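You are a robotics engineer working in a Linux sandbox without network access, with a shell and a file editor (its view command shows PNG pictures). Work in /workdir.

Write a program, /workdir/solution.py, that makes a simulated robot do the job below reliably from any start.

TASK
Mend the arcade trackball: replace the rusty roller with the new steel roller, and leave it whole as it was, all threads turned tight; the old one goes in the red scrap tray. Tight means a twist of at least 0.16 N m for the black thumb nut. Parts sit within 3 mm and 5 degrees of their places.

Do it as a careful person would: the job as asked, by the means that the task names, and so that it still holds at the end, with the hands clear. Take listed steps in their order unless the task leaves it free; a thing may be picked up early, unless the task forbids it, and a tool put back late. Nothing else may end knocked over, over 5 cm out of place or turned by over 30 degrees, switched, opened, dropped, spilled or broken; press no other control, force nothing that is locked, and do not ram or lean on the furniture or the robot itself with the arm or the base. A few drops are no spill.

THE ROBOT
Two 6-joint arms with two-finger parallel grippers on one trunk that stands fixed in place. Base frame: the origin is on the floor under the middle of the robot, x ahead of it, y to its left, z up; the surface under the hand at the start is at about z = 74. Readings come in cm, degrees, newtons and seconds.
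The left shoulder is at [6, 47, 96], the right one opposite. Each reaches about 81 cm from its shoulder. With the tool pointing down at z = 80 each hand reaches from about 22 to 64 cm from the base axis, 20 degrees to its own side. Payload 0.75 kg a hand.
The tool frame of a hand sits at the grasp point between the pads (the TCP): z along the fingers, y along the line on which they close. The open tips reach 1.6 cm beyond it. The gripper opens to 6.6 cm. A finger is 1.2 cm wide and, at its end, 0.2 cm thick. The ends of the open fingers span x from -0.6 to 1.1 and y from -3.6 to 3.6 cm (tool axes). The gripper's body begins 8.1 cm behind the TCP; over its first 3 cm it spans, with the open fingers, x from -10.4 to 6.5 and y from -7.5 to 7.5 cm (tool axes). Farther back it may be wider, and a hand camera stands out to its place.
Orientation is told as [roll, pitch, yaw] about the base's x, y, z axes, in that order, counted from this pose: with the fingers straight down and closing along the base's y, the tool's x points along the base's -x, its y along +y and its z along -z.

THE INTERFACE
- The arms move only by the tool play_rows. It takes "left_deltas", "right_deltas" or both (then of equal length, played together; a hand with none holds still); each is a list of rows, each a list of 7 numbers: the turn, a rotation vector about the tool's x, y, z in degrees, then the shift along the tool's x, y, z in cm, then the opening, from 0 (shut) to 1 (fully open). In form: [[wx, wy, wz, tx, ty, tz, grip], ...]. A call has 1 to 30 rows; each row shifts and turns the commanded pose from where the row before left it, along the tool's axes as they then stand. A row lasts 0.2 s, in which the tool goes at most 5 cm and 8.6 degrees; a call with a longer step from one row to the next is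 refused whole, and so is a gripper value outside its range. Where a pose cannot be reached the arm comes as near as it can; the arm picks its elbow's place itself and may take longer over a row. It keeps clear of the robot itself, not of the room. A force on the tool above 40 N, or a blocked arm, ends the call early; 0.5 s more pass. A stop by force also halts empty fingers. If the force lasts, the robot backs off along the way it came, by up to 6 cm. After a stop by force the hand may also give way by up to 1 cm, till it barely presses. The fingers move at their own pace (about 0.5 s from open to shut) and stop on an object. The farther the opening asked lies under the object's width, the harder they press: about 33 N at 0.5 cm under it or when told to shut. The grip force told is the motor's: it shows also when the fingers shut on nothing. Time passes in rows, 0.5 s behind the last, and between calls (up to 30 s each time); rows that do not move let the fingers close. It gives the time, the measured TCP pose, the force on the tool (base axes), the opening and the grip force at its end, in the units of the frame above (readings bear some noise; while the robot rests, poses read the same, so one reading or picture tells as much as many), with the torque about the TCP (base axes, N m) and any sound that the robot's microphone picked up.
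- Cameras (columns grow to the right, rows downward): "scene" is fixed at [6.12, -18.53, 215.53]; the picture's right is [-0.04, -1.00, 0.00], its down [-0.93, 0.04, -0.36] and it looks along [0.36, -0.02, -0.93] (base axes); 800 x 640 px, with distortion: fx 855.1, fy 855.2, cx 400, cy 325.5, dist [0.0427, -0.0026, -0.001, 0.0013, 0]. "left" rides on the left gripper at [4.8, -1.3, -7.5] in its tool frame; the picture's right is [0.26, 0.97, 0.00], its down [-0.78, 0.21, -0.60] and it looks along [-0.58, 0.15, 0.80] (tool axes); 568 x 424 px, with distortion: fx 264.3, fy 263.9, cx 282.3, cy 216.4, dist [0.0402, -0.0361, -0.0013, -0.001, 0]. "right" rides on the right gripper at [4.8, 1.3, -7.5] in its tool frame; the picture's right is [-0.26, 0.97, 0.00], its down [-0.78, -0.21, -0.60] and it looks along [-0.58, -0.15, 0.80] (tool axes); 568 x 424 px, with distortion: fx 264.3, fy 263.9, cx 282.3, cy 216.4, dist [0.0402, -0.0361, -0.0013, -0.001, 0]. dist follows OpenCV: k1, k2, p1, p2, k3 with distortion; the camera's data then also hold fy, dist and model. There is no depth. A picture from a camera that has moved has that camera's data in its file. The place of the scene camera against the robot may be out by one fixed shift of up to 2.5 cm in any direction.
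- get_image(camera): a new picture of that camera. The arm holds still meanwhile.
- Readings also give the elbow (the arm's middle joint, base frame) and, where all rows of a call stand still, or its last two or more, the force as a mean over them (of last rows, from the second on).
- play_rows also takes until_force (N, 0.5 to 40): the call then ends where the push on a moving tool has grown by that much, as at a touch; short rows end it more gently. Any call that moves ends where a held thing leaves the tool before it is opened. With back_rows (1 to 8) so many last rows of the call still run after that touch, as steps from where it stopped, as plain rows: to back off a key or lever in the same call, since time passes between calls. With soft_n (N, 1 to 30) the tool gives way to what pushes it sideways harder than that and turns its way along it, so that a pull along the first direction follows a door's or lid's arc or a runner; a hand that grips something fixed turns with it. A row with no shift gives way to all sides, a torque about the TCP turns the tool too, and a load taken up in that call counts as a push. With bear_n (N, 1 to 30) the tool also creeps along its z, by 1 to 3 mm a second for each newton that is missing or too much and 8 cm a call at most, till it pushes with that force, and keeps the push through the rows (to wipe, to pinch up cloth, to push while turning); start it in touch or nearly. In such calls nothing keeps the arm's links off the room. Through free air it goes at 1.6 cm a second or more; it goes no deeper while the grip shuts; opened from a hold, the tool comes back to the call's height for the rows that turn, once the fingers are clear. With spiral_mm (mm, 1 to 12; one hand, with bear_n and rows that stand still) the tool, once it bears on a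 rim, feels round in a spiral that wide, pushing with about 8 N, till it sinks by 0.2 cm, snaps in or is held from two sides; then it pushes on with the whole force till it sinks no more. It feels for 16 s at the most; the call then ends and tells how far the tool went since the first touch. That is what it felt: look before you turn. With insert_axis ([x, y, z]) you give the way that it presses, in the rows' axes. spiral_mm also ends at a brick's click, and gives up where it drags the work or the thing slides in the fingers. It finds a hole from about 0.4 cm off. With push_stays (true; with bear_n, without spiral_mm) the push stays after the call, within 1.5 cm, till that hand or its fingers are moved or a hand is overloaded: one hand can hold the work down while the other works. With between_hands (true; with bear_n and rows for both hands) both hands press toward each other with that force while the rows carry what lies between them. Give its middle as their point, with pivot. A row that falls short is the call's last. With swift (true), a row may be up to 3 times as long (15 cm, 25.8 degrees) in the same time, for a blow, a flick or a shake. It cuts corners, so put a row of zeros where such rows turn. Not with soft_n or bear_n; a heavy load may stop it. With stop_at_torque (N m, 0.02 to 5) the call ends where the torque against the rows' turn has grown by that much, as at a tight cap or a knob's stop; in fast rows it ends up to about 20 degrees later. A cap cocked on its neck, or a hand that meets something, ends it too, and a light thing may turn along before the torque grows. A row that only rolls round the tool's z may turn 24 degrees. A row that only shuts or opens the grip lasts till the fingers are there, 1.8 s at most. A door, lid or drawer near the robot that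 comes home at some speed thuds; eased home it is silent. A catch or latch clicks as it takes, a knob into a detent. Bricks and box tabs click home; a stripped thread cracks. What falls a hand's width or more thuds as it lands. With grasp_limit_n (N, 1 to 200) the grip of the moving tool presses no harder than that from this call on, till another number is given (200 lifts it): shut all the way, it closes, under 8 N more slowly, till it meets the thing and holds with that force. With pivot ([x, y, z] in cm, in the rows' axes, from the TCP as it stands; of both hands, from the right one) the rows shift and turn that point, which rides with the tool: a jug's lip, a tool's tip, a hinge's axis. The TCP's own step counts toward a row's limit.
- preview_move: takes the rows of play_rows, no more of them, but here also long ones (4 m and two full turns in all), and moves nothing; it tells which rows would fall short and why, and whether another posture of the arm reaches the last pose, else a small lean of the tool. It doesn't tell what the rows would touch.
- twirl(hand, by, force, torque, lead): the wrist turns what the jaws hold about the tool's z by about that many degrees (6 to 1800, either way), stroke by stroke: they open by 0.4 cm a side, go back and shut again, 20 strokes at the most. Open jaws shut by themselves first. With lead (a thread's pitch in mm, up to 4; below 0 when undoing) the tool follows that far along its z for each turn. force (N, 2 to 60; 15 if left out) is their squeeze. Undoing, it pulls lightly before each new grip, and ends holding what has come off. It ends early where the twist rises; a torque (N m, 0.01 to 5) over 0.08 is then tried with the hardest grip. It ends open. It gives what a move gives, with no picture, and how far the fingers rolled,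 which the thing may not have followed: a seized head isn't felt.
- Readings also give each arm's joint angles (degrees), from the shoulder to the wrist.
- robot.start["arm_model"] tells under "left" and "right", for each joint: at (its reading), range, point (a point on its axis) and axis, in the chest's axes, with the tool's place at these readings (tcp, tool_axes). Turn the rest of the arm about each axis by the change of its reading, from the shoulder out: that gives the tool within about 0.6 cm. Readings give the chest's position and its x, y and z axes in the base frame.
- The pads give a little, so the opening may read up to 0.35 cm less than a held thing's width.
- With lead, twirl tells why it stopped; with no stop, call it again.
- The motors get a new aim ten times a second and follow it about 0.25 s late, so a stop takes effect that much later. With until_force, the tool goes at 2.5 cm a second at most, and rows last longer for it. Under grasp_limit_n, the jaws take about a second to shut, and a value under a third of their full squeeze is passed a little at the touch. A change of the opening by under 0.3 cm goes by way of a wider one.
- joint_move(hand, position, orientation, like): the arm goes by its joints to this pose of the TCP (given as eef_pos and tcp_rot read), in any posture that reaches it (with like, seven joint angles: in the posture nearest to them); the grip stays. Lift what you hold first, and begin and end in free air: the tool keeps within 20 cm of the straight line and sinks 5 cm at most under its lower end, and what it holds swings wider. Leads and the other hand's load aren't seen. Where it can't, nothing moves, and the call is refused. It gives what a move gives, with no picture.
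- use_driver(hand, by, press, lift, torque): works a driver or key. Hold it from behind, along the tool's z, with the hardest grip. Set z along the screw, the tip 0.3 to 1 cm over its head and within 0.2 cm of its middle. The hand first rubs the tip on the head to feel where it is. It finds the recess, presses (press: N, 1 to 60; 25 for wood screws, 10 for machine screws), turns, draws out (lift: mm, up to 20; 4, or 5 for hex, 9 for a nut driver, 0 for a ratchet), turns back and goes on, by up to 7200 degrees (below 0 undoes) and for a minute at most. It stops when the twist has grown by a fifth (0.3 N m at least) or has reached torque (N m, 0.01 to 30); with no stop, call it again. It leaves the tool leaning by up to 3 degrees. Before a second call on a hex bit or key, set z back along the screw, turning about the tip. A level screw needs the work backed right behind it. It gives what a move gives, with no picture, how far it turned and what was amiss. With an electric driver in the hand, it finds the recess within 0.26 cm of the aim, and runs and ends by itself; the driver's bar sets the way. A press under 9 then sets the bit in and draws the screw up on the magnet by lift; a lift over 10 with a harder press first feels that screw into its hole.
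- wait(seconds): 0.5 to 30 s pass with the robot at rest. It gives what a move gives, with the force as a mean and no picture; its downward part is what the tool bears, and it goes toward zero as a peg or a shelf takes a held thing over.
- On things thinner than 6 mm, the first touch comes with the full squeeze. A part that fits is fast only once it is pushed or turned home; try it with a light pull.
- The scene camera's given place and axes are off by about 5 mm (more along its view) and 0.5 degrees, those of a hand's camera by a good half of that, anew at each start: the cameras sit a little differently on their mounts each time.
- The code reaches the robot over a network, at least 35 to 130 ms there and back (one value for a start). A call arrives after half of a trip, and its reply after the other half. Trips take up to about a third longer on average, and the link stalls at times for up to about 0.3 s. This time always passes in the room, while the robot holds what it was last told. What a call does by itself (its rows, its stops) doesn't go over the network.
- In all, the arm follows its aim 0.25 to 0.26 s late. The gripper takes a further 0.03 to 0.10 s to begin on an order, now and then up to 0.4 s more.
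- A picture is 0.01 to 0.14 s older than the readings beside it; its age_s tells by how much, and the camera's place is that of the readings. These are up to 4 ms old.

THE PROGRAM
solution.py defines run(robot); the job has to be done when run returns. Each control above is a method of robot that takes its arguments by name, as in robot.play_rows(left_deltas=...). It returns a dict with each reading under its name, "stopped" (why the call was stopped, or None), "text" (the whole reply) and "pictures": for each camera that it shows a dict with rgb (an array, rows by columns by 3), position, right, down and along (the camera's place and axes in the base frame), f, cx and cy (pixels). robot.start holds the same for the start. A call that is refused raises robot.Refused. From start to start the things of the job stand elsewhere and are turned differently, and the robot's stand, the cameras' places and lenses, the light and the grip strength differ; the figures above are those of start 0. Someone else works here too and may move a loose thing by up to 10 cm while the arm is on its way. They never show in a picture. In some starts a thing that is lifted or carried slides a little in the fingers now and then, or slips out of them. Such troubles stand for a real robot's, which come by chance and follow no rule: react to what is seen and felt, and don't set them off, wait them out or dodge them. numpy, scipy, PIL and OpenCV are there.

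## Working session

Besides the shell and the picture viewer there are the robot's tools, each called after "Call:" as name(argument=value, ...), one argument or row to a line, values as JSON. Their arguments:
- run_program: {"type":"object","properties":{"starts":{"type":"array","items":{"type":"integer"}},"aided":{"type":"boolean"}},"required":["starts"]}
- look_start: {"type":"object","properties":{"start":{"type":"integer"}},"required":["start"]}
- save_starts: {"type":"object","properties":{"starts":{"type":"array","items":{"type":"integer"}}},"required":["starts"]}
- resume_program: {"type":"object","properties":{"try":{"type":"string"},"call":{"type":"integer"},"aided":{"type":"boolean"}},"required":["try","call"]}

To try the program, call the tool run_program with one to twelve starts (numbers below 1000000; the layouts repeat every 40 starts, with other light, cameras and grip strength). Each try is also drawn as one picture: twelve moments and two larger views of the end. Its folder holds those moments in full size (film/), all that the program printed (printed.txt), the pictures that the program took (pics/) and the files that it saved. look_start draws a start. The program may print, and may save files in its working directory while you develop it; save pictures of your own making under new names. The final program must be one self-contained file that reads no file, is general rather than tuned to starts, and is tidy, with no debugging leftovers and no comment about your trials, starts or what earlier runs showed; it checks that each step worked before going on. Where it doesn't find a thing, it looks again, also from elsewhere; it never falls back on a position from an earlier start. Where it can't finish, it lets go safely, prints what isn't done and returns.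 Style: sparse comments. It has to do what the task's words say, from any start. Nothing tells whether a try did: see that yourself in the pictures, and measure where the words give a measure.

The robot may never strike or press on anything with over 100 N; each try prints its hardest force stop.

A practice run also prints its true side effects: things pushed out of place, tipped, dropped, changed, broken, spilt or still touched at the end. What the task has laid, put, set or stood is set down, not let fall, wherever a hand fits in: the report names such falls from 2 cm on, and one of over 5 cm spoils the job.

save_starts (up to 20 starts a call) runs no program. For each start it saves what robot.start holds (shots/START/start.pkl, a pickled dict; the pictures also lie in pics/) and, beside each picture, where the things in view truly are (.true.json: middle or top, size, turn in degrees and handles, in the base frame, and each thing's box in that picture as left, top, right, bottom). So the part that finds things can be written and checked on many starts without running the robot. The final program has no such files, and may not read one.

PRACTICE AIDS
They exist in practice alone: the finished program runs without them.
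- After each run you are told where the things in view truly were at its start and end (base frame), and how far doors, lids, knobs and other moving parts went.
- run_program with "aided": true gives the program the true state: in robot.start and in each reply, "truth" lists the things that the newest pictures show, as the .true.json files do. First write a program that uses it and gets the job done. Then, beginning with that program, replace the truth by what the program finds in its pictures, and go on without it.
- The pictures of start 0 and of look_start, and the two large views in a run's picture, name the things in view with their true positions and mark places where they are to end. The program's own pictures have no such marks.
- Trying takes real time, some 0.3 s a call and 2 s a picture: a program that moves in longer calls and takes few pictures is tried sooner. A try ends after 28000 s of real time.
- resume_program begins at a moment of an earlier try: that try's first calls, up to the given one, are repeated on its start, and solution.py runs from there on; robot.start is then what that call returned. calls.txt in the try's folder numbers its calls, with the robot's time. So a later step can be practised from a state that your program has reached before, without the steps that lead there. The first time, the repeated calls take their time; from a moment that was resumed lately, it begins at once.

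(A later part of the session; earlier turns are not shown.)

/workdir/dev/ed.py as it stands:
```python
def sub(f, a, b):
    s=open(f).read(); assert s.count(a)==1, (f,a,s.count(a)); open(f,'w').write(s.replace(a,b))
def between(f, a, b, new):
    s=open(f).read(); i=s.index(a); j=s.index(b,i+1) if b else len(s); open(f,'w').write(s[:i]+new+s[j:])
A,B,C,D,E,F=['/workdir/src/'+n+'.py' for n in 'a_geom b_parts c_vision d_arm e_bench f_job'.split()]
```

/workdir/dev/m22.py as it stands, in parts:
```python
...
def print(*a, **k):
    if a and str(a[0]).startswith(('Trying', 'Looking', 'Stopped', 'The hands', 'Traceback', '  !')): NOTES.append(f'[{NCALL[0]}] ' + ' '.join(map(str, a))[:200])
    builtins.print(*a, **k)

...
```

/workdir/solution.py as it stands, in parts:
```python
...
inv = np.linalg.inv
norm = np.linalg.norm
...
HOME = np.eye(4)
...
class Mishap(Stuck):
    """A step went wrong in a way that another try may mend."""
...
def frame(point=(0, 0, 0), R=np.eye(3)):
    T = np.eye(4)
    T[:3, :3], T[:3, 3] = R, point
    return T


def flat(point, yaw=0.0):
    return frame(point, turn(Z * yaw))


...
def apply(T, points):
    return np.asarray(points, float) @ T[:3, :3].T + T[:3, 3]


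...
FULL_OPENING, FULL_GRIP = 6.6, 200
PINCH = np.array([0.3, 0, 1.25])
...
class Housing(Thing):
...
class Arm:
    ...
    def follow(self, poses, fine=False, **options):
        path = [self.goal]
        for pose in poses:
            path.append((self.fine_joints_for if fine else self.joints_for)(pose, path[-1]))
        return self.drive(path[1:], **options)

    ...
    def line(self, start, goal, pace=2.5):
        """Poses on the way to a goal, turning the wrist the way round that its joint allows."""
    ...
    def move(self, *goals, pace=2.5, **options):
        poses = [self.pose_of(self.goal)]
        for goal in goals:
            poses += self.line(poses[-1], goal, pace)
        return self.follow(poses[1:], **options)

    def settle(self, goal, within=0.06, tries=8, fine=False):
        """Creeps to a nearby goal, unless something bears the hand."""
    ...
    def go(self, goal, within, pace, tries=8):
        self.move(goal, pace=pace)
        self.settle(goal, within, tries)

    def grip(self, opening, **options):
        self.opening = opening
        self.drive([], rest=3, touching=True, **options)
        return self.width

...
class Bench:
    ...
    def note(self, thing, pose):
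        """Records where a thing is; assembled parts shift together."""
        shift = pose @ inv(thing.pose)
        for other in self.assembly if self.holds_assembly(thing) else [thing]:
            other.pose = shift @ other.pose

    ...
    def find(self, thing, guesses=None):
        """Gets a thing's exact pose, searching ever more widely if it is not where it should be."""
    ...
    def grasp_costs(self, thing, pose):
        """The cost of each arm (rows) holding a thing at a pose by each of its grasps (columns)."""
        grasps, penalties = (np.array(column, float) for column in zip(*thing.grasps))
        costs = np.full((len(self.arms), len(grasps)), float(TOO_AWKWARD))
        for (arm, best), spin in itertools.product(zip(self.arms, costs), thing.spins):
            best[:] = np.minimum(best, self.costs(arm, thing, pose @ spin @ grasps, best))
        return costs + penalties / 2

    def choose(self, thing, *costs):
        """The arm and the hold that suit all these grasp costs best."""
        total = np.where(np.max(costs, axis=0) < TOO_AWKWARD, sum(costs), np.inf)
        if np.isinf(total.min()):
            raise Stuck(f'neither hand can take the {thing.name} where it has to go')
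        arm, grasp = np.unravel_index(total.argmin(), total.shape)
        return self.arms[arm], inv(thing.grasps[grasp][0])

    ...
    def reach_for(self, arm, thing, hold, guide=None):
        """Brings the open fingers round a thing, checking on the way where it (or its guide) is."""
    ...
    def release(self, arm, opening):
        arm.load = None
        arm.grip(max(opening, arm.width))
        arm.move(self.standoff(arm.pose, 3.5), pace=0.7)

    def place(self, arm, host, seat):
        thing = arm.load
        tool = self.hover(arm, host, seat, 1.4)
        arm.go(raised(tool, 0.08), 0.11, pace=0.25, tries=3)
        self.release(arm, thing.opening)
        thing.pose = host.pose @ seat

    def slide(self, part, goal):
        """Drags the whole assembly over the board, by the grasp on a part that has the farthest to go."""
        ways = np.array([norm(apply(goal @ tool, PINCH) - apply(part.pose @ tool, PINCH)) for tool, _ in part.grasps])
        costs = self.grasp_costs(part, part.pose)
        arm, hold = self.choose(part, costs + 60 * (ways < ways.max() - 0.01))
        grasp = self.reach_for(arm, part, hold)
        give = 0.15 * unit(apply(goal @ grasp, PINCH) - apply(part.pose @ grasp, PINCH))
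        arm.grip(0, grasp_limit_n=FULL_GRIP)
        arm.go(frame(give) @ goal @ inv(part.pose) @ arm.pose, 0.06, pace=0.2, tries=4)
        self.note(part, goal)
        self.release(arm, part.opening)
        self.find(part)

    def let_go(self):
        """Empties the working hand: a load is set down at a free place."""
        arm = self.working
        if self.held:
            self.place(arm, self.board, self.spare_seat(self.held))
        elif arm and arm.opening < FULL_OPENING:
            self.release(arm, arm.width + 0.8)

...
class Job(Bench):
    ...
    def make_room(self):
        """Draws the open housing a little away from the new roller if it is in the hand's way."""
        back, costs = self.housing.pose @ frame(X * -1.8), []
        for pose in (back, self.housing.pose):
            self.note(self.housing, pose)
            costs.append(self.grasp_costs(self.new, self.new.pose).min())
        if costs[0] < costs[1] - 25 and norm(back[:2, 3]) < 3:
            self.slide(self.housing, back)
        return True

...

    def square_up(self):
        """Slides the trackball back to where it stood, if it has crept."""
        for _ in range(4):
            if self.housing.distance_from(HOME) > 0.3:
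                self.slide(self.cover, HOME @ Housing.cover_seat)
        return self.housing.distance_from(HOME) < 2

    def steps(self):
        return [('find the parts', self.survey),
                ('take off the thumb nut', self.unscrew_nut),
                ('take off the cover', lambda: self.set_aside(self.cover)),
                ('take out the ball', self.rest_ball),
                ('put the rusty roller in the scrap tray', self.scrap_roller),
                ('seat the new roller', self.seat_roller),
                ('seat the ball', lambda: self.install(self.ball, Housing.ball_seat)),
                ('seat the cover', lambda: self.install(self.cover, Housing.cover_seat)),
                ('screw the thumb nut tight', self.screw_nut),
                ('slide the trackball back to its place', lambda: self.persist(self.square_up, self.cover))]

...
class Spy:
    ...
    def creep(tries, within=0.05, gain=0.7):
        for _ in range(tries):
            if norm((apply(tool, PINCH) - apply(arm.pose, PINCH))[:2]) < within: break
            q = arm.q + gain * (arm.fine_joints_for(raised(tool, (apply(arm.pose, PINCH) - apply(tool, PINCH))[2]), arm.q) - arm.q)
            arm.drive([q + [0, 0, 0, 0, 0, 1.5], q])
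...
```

```bash
cd /workdir && cp -r src src_v5 && python3 - <<'E'
exec(open('dev/ed.py').read())
between(E, "    def slide(self, part, goal):", "    def let_go(self):", '''    def slide(self, part, goal, rocking=()):
        """Drags the whole assembly over the board, by the grasp on a part that has the farthest to go.

        Turning it to and fro by the rocking angles keeps friction from holding it short of the goal.
        """
        ways = np.array([norm(apply(goal @ tool, PINCH) - apply(part.pose @ tool, PINCH)) for tool, _ in part.grasps])
        costs = self.grasp_costs(part, part.pose)
        arm, hold = self.choose(part, costs + 60 * (ways < ways.max() - 0.01))
        self.reach_for(arm, part, hold)
        if abs(arm.grip(0, grasp_limit_n=FULL_GRIP) - part.width) > 0.5:
            raise Mishap(f'the fingers missed the {part.name}')
        grasp = inv(part.pose) @ arm.pose
        arm.move(goal @ grasp, pace=0.2)
        for angle in rocking:
            arm.follow(arm.line(arm.pose, goal @ flat((0, 0, 0), angle) @ grasp, 0.3), fine=True)
        arm.settle(goal @ grasp, 0.05, tries=5, fine=bool(rocking))
        self.note(part, goal)
        self.release(arm, part.opening)
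        self.find(part)

''')
between(F, "    def square_up(self):", "    def steps(self):", '''    def creep(self):
        """How far the housing has carried any of its parts from where they belong on the board."""
        return max(norm((part.pose - inv(self.housing.pose) @ part.pose)[:2, 3]) for part in self.assembly)

    def square_up(self):
        """Slides the trackball back to where it stood, if it has crept."""
        for _ in range(6):
            if self.creep() > 0.17:
                self.slide(self.cover, HOME @ Housing.cover_seat, rocking=(6, -6, 5, -5, 4, -3, 1.5, 0))
        print(f'The trackball stands {self.creep():.2f} cm from its place.')
        return self.creep() < 1

''')
sub(F, "frame(X * -1.8)", "frame(X * -1.9)")
E
cat src/[a-z]_*.py > solution.py && python3 -c "import ast;ast.parse(open('solution.py').read())" && awk 'length>120' solution.py; diff final_v1.py solution.py; grep -h "slid housing" runs/04*/printed.txt | head; cp solution.py final_v2.py
```

```text
1280,1281c1280,1284
<     def slide(self, part, goal):
<         """Drags the whole assembly over the board, by the grasp on a part that has the farthest to go."""
---
>     def slide(self, part, goal, rocking=()):
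>         """Drags the whole assembly over the board, by the grasp on a part that has the farthest to go.
> 
>         Turning it to and fro by the rocking angles keeps friction from holding it short of the goal.
>         """
1285,1288c1288,1295
<         grasp = self.reach_for(arm, part, hold)
<         give = 0.15 * unit(apply(goal @ grasp, PINCH) - apply(part.pose @ grasp, PINCH))
<         arm.grip(0, grasp_limit_n=FULL_GRIP)
<         arm.go(frame(give) @ goal @ inv(part.pose) @ arm.pose, 0.06, pace=0.2, tries=4)
---
>         self.reach_for(arm, part, hold)
>         if abs(arm.grip(0, grasp_limit_n=FULL_GRIP) - part.width) > 0.5:
>             raise Mishap(f'the fingers missed the {part.name}')
>         grasp = inv(part.pose) @ arm.pose
>         arm.move(goal @ grasp, pace=0.2)
>         for angle in rocking:
>             arm.follow(arm.line(arm.pose, goal @ flat((0, 0, 0), angle) @ grasp, 0.3), fine=True)
>         arm.settle(goal @ grasp, 0.05, tries=5, fine=bool(rocking))
1533c1540
<         back, costs = self.housing.pose @ frame(X * -1.8), []
---
>         back, costs = self.housing.pose @ frame(X * -1.9), []
1549a1557,1560
>     def creep(self):
>         """How far the housing has carried any of its parts from where they belong on the board."""
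>         return max(norm((part.pose - inv(self.housing.pose) @ part.pose)[:2, 3]) for part in self.assembly)
> 
1552,1555c1563,1567
<         for _ in range(4):
<             if self.housing.distance_from(HOME) > 0.3:
<                 self.slide(self.cover, HOME @ Housing.cover_seat)
<         return self.housing.distance_from(HOME) < 2
---
>         for _ in range(6):
>             if self.creep() > 0.17:
>                 self.slide(self.cover, HOME @ Housing.cover_seat, rocking=(6, -6, 5, -5, 4, -3, 1.5, 0))
>         print(f'The trackball stands {self.creep():.2f} cm from its place.')
>         return self.creep() < 1
639   slid housing housing now [-1.   -2.05 -0.19] nut[-8.95 18.9  -2.71] y140 t0 cover[  0.     9.25 -29.9 ]
```

Call:
run_program(
  starts=[356,322,329,343,345,349,351,330],
)

```text
start 356: the program ran to its end; ended at 1996 s after 1256 calls; force stops 0; side effects: none; picture: runs/056_start356/film.png
truly, at the start (base frame, cm): new steel roller middle [57.4, -2.7, 75.7], turned -108.0 degrees; large yellow ball middle [46.0, -9.0, 79.6], turned -90.0 degrees; cream trackball cover middle [46.8, -9.0, 80.7], turned -90.0 degrees; black thumb nut middle [51.6, -9.0, 82.0], turned -90.0 degrees; red scrap tray top [47.5, 22.0, 75.2], turned -90.0 degrees; arcade trackball housing middle [46.9, -9.0, 78.3], turned -90.0 degrees; red scrap tray middle [47.5, 22.0, 76.0], turned -90.0 degrees; blue work board middle [53.5, -9.0, 75.4], turned -90.0 degrees
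truly, at the end (base frame, cm): new steel roller middle [43.4, -10.9, 77.1], turned -90.0 degrees; steel roller middle [47.6, -6.5, 77.1], turned 0.0 degrees; large yellow ball middle [45.9, -9.0, 79.6], turned -89.0 degrees; cream trackball cover middle [46.8, -9.0, 80.7], turned -90.0 degrees; black thumb nut middle [51.5, -9.0, 82.0], turned -49.0 degrees; small white dish middle [46.3, 46.4, 75.0], turned -27.0 degrees; red scrap tray middle [47.6, 22.0, 76.0], turned -90.0 degrees
Done: find the parts
Done: take off the thumb nut
Done: take off the cover
Done: take out the ball
Done: put the rusty roller in the scrap tray
Trying again, because the new roller slipped out of the fingers.
Done: seat the new roller
Done: seat the ball
Done: seat the cover
The twist on the thumb nut reads 0.41 N m.
The twist on the thumb nut reads 0.41 N m.
Done: screw the thumb nut tight
The trackball stands 0.12 cm from its place.
Done: slide the trackball back to its place

start 322: the program ran to its end; ended at 1968 s after 1225 calls; force stops 0; side effects: none; picture: runs/056_start322/film.png
truly, at the start (base frame, cm): new steel roller middle [34.7, -16.7, 74.9], turned 159.0 degrees; large yellow ball middle [46.0, -9.0, 79.6], turned -90.0 degrees; cream trackball cover middle [46.8, -9.0, 80.7], turned -90.0 degrees; black thumb nut middle [51.6, -9.0, 82.0], turned -90.0 degrees; red scrap tray top [47.5, 22.0, 75.2], turned -90.0 degrees; arcade trackball housing middle [46.9, -9.0, 78.3], turned -90.0 degrees; red scrap tray middle [47.5, 22.0, 76.0], turned -90.0 degrees; blue work board middle [53.5, -9.0, 75.4], turned -90.0 degrees
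truly, at the end (base frame, cm): new steel roller middle [43.3, -10.7, 77.1], turned -91.0 degrees; steel roller middle [47.7, -6.4, 77.1], turned -1.0 degrees; large yellow ball middle [45.9, -8.9, 79.6], turned -88.0 degrees; cream trackball cover middle [46.8, -9.0, 80.7], turned -90.0 degrees; black thumb nut middle [51.5, -9.0, 82.0], turned -19.0 degrees; rusty roller middle [47.5, 21.7, 76.1], turned -90.0 degrees; red scrap tray top [47.5, 22.0, 75.2], turned -90.0 degrees; red trackball ball middle [50.9, 46.4, 76.4], turned 2.0 degrees; small white dish middle [50.9, 46.4, 75.0], turned 2.0 degrees; red scrap tray middle [47.5, 22.0, 76.0], turned -90.0 degrees
Done: find the parts
Done: take off the thumb nut
Done: take off the cover
Done: take out the ball
Done: put the rusty roller in the scrap tray
Done: seat the new roller
Done: seat the ball
Done: seat the cover
The twist on the thumb nut reads 0.29 N m.
The twist on the thumb nut reads 0.41 N m.
Done: screw the thumb nut tight
The trackball stands 0.12 cm from its place.
Done: slide the trackball back to its place

start 329: the program ran to its end; ended at 2069 s after 1346 calls; force stops 0; side effects: none; picture: runs/056_start329/film.png
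truly, at the start (base frame, cm): new steel roller middle [45.2, 5.9, 75.7], turned -17.0 degrees; large yellow ball middle [46.0, -4.0, 79.6], turned -90.0 degrees; cream trackball cover middle [46.9, -4.0, 80.7], turned -90.0 degrees; black thumb nut middle [51.6, -4.0, 82.0], turned -90.0 degrees; red scrap tray top [47.5, 27.0, 75.2], turned -90.0 degrees; arcade trackball housing middle [46.9, -4.0, 78.3], turned -90.0 degrees; blue work board middle [53.5, -4.0, 75.4], turned -90.0 degrees; red scrap tray middle [47.5, 27.0, 76.0], turned -90.0 degrees
truly, at the end (base frame, cm): new steel roller middle [43.5, -5.7, 77.1], turned -91.0 degrees; steel roller middle [48.0, -1.5, 77.1], turned -1.0 degrees; large yellow ball middle [46.1, -3.9, 79.6], turned -172.0 degrees; cream trackball cover middle [46.9, -4.0, 80.7], turned -91.0 degrees; black thumb nut middle [51.7, -4.1, 82.0], turned -70.0 degrees; rusty roller middle [47.1, 26.6, 76.1], turned -92.0 degrees; red scrap tray top [47.5, 27.0, 75.2], turned -90.0 degrees; red trackball ball middle [47.6, 45.3, 76.4], turned 19.0 degrees; small white dish middle [47.6, 45.3, 75.0], turned 19.0 degrees; red scrap tray middle [47.5, 27.0, 76.0], turned -90.0 degrees
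Done: find the parts
Done: take off the thumb nut
Done: take off the cover
Done: take out the ball
Done: put the rusty roller in the scrap tray
Done: seat the new roller
Done: seat the ball
Done: seat the cover
The twist on the thumb nut reads 0.03 N m.
The twist on the thumb nut reads 0.37 N m.
The twist on the thumb nut reads 0.45 N m.
Done: screw the thumb nut tight
The trackball stands 0.09 cm from its place.
Done: slide the trackball back to its place

start 343: the program ran to its end; ended at 2253 s after 1469 calls; force stops 0; side effects: none; picture: runs/056_start343/film.png
truly, at the start (base frame, cm): new steel roller middle [52.4, -33.2, 75.7], turned -77.0 degrees; large yellow ball middle [51.0, -9.0, 79.6], turned -90.0 degrees; cream trackball cover middle [51.8, -9.0, 80.7], turned -90.0 degrees; black thumb nut middle [56.6, -9.0, 82.0], turned -90.0 degrees; red scrap tray top [52.5, 22.0, 75.2], turned -90.0 degrees; red scrap tray middle [52.5, 22.0, 76.0], turned -90.0 degrees; arcade trackball housing middle [51.8, -9.0, 78.3], turned -90.0 degrees; blue work board middle [58.5, -9.0, 75.4], turned -90.0 degrees
truly, at the end (base frame, cm): new steel roller middle [48.5, -10.9, 77.1], turned -90.0 degrees; steel roller middle [52.9, -6.6, 77.1], turned 0.0 degrees; large yellow ball middle [51.0, -9.1, 79.6], turned -86.0 degrees; cream trackball cover middle [51.8, -9.1, 80.7], turned -90.0 degrees; black thumb nut middle [56.6, -9.1, 82.0], turned -77.0 degrees; rusty roller middle [52.6, 21.6, 76.1], turned -90.0 degrees; red scrap tray top [52.5, 22.0, 75.2], turned -90.0 degrees; red trackball ball middle [49.1, 46.1, 76.4], turned 15.0 degrees; small white dish middle [49.1, 46.1, 75.0], turned 15.0 degrees; red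 scrap tray middle [52.5, 22.0, 76.0], turned -90.0 degrees
Done: find the parts
Done: take off the thumb nut
Done: take off the cover
Done: take out the ball
Done: put the rusty roller in the scrap tray
Done: seat the new roller
Done: seat the ball
Done: seat the cover
The twist on the thumb nut reads 0.53 N m.
The twist on the thumb nut reads 0.46 N m.
Done: screw the thumb nut tight
The trackball stands 0.11 cm from its place.
Done: slide the trackball back to its place

start 345: the program ran to its end; ended at 2066 s after 1304 calls; force stops 0; side effects: none; picture: runs/056_start345/film.png
truly, at the start (base frame, cm): new steel roller middle [40.6, -29.7, 75.7], turned 87.0 degrees; large yellow ball middle [46.0, -4.0, 79.6], turned -90.0 degrees; cream trackball cover middle [46.9, -4.0, 80.7], turned -90.0 degrees; black thumb nut middle [51.6, -4.0, 82.0], turned -90.0 degrees; red scrap tray top [47.5, 27.0, 75.2], turned -90.0 degrees; arcade trackball housing middle [46.9, -4.0, 78.3], turned -90.0 degrees; red scrap tray middle [47.5, 27.0, 76.0], turned -90.0 degrees; blue work board middle [53.5, -4.0, 75.4], turned -90.0 degrees
truly, at the end (base frame, cm): large yellow ball middle [46.1, -4.0, 79.6], turned -88.0 degrees; cream trackball cover middle [47.0, -4.0, 80.7], turned -89.0 degrees; black thumb nut middle [51.7, -3.9, 82.0], turned -27.0 degrees; rusty roller middle [47.5, 26.6, 76.1], turned -89.0 degrees; red scrap tray top [47.5, 27.0, 75.2], turned -90.0 degrees; red trackball ball middle [48.9, 47.6, 76.4], turned 21.0 degrees; small white dish middle [48.9, 47.6, 75.0], turned 21.0 degrees; red scrap tray middle [47.5, 27.0, 76.0], turned -90.0 degrees
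Done: find the parts
Done: take off the thumb nut
Done: take off the cover
Done: take out the ball
Done: put the rusty roller in the scrap tray
Done: seat the new roller
Done: seat the ball
Done: seat the cover
The twist on the thumb nut reads 0.39 N m.
The twist on the thumb nut reads 0.40 N m.
Done: screw the thumb nut tight
The trackball stands 0.14 cm from its place.
Done: slide the trackball back to its place

start 349: the program ran to its end; ended at 1884 s after 1228 calls; force stops 0; side effects: none; picture: runs/056_start349/film.png
truly, at the start (base frame, cm): new steel roller middle [42.1, -30.3, 75.7], turned -177.0 degrees; large yellow ball middle [46.0, -4.0, 79.6], turned -90.0 degrees; cream trackball cover middle [46.8, -4.0, 80.7], turned -90.0 degrees; black thumb nut middle [51.6, -4.0, 82.0], turned -90.0 degrees; red scrap tray top [47.5, 27.0, 75.2], turned -90.0 degrees; arcade trackball housing middle [46.9, -4.0, 78.3], turned -90.0 degrees; red scrap tray middle [47.5, 27.0, 76.0], turned -90.0 degrees; blue work board middle [53.5, -4.0, 75.4], turned -90.0 degrees
truly, at the end (base frame, cm): steel roller middle [47.8, -1.5, 77.1], turned 1.0 degrees; large yellow ball middle [46.0, -4.1, 79.6], turned -87.0 degrees; cream trackball cover middle [46.9, -4.1, 80.7], turned -89.0 degrees; black thumb nut middle [51.6, -4.0, 82.0], turned 11.0 degrees; rusty roller middle [47.6, 26.6, 76.1], turned -90.0 degrees; red scrap tray top [47.5, 27.0, 75.2], turned -90.0 degrees; red scrap tray middle [47.5, 27.0, 76.0], turned -90.0 degrees; red trackball ball middle [50.0, 53.5, 76.4], turned -31.0 degrees; small white dish middle [50.0, 53.5, 75.0], turned -31.0 degrees
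Done: find the parts
Done: take off the thumb nut
Done: take off the cover
Done: take out the ball
Done: put the rusty roller in the scrap tray
Done: seat the new roller
Done: seat the ball
Done: seat the cover
The twist on the thumb nut reads 0.30 N m.
The twist on the thumb nut reads 0.39 N m.
Done: screw the thumb nut tight
The trackball stands 0.15 cm from its place.
Done: slide the trackball back to its place

start 351: the program ran to its end; ended at 2011 s after 1255 calls; force stops 0; side effects: none; picture: runs/056_start351/film.png
truly, at the start (base frame, cm): new steel roller middle [61.7, -25.7, 75.7], turned 162.0 degrees; large yellow ball middle [51.0, -14.0, 79.6], turned -90.0 degrees; cream trackball cover middle [51.8, -14.0, 80.7], turned -90.0 degrees; black thumb nut middle [56.6, -14.0, 82.0], turned -90.0 degrees; red scrap tray top [52.5, 17.0, 75.2], turned -90.0 degrees; red scrap tray middle [52.5, 17.0, 76.0], turned -90.0 degrees; arcade trackball housing middle [51.9, -14.0, 78.3], turned -90.0 degrees; blue work board middle [58.5, -14.0, 75.4], turned -90.0 degrees; red trackball ball middle [51.6, 37.2, 76.4], turned 31.0 degrees; small white dish middle [51.6, 37.2, 75.0], turned 31.0 degrees
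truly, at the end (base frame, cm): new steel roller middle [48.5, -15.8, 77.1], turned -90.0 degrees; steel roller middle [52.9, -11.5, 77.1], turned 0.0 degrees; large yellow ball middle [51.1, -14.0, 79.6], turned -100.0 degrees; cream trackball cover middle [51.9, -14.0, 80.7], turned -90.0 degrees; black thumb nut middle [56.7, -14.0, 82.0], turned -99.0 degrees; rusty roller middle [52.5, 16.6, 76.1], turned -90.0 degrees; red scrap tray top [52.5, 17.0, 75.2], turned -90.0 degrees; red trackball ball middle [51.6, 37.2, 76.4], turned 31.0 degrees; small white dish middle [51.6, 37.2, 75.0], turned 31.0 degrees
Done: find the parts
Done: take off the thumb nut
Done: take off the cover
Done: take out the ball
Done: put the rusty roller in the scrap tray
Done: seat the new roller
Done: seat the ball
Trying again, because the cover is not where it was.
Done: seat the cover
The twist on the thumb nut reads 0.35 N m.
The twist on the thumb nut reads 0.45 N m.
Done: screw the thumb nut tight
The trackball stands 0.08 cm from its place.
Done: slide the trackball back to its place

start 330: the program ran to its end; ended at 1733 s after 1056 calls; force stops 0; side effects: none; picture: runs/056_start330/film.png
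truly, at the start (base frame, cm): new steel roller middle [60.3, -19.2, 75.7], turned -131.0 degrees; large yellow ball middle [46.0, -24.0, 79.6], turned -90.0 degrees; cream trackball cover middle [46.8, -24.0, 80.7], turned -90.0 degrees; black thumb nut middle [51.6, -24.0, 82.0], turned -90.0 degrees; red scrap tray top [47.5, 7.0, 75.2], turned -90.0 degrees; red scrap tray middle [47.5, 7.0, 76.0], turned -90.0 degrees; arcade trackball housing middle [46.9, -24.0, 78.3], turned -90.0 degrees; red trackball ball middle [44.5, 26.2, 76.4], turned 17.0 degrees; small white dish middle [44.5, 26.2, 75.0], turned 17.0 degrees; blue work board middle [53.5, -24.0, 75.4], turned -90.0 degrees
truly, at the end (base frame, cm): new steel roller middle [43.5, -25.8, 77.1], turned -91.0 degrees; steel roller middle [47.9, -21.6, 77.1], turned -1.0 degrees; large yellow ball middle [46.0, -24.1, 79.6], turned -81.0 degrees; cream trackball cover middle [46.9, -24.1, 80.7], turned -91.0 degrees; black thumb nut middle [51.7, -24.2, 82.0], turned -45.0 degrees; rusty roller middle [47.6, 6.6, 76.1], turned -91.0 degrees; red scrap tray top [47.5, 7.0, 75.2], turned -90.0 degrees; red trackball ball middle [44.5, 26.2, 76.4], turned 17.0 degrees; arcade trackball housing middle [46.9, -24.1, 78.3], turned -91.0 degrees; small white dish middle [44.5, 26.2, 75.0], turned 17.0 degrees; blue work board middle [53.5, -24.0, 75.4], turned -90.0 degrees
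Done: find the parts
Done: take off the thumb nut
Done: take off the cover
Done: take out the ball
Done: put the rusty roller in the scrap tray
Done: seat the new roller
Done: seat the ball
Done: seat the cover
The twist on the thumb nut reads 0.37 N m.
The twist on the thumb nut reads 0.44 N m.
Done: screw the thumb nut tight
The trackball stands 0.17 cm from its place.
Done: slide the trackball back to its place
```

```bash
cd /workdir; python3 dev/last_open.py 056_start345 056_start349
```

```text
(no output)
```

View /workdir/pics/m.png

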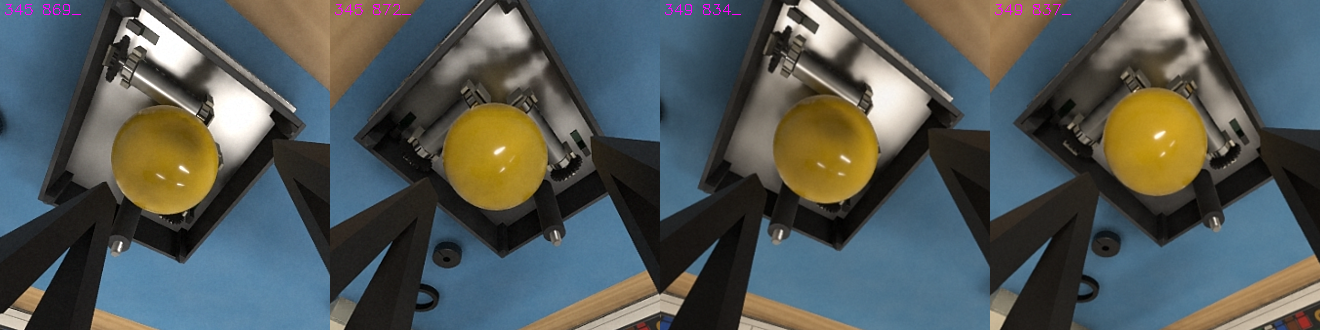

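View /workdir/runs/056_start356/film.png

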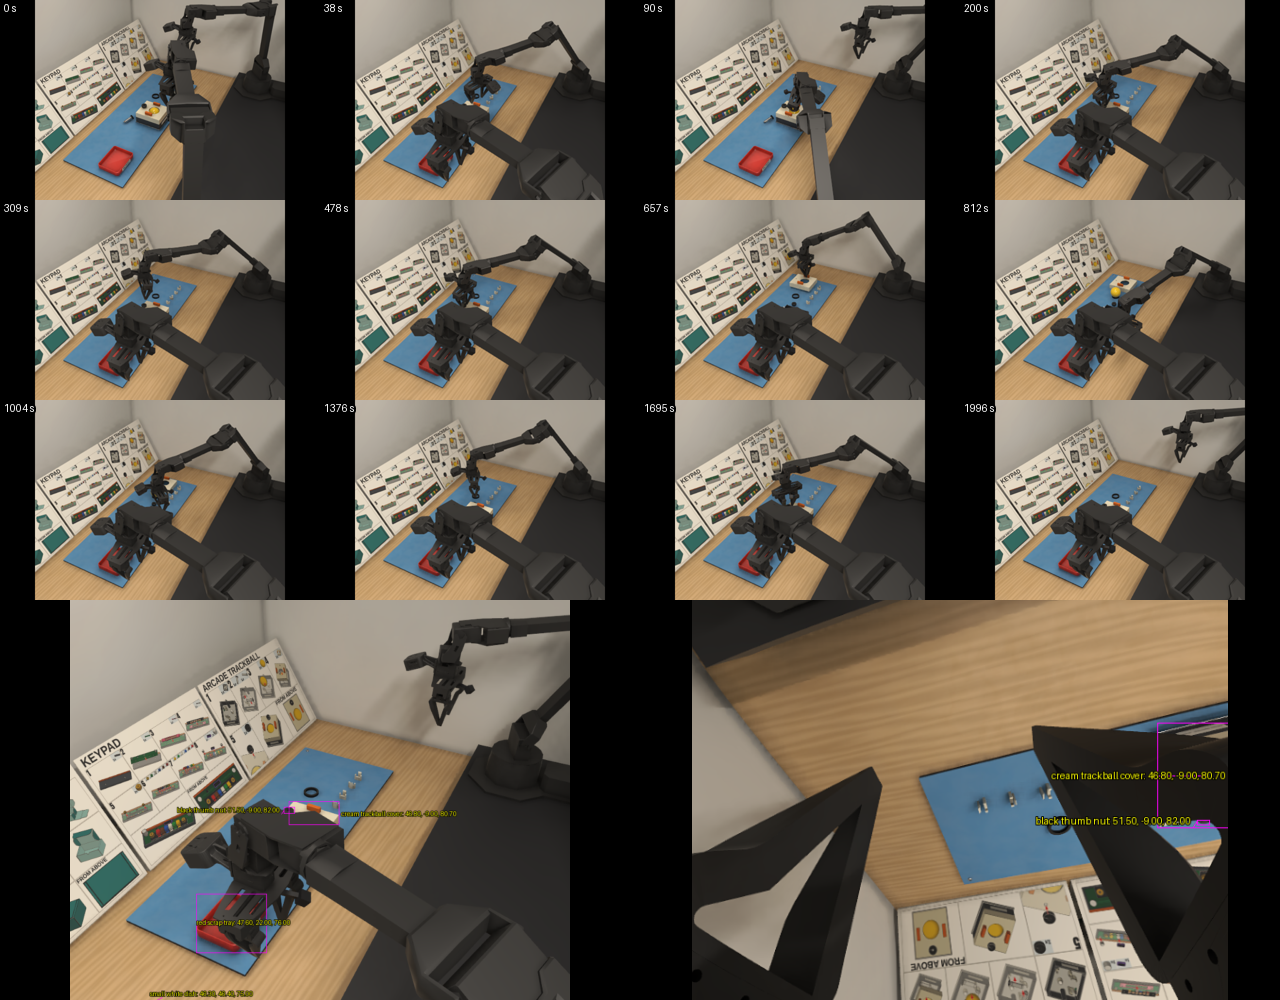

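View /workdir/runs/056_start351/film.png

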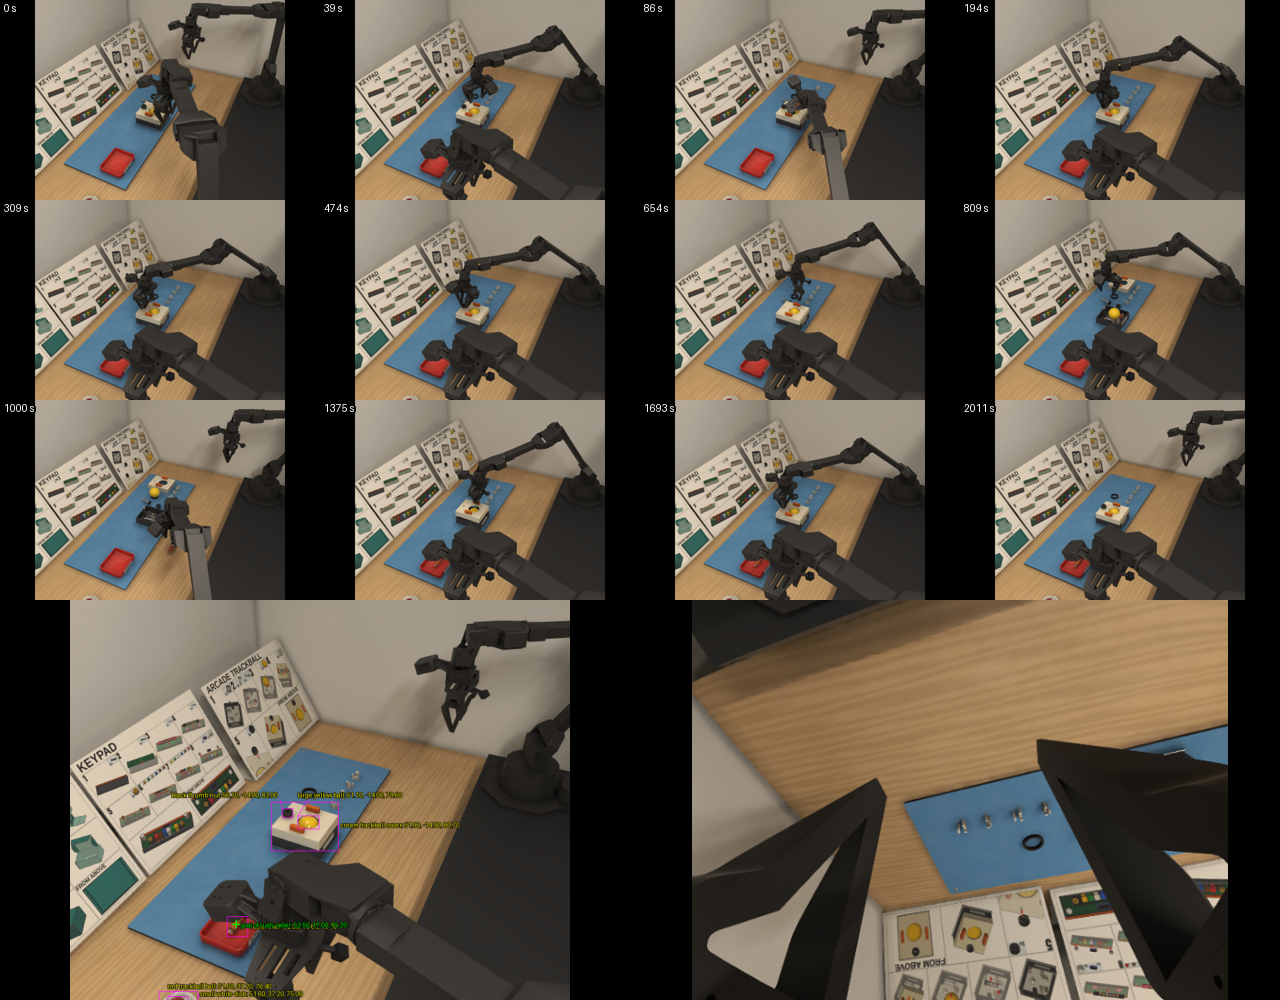

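```bash
cd /workdir && python3 - <<'E'
import glob,cv2,os,numpy as np
num=lambda f:int(os.path.basename(f).split('_')[0])
fs=sorted(glob.glob('runs/056_start356/pics/*right.png'),key=num)[-3:]
t={int(l.split()[0]):(float(l.split()[1]),l.split()[3]) for l in open('runs/056_start351/calls.txt') if l[0].isdigit()}
times=[v[0] for k,v in sorted(t.items()) if v[1]=='get_image']
g=[f for f in sorted(glob.glob('runs/056_start351/pics/*.png'),key=num) if num(f)>0]
g=[f for f,tt in zip(g,times) if 1260<tt<1365]
fs+=g[:17]
ims=[]
for f in fs:
    im=cv2.resize(cv2.imread(f),(380,284),interpolation=cv2.INTER_AREA); cv2.putText(im,f[14:17]+' '+os.path.basename(f),(3,14),0,.5,(255,0,255)); ims.append(im)
while len(ims)%5: ims.append(0*ims[0])
cv2.imwrite('pics/m351.png',np.vstack([np.hstack(ims[i:i+5]) for i in range(0,len(ims),5)]))
E
```

```text
(no output)
```

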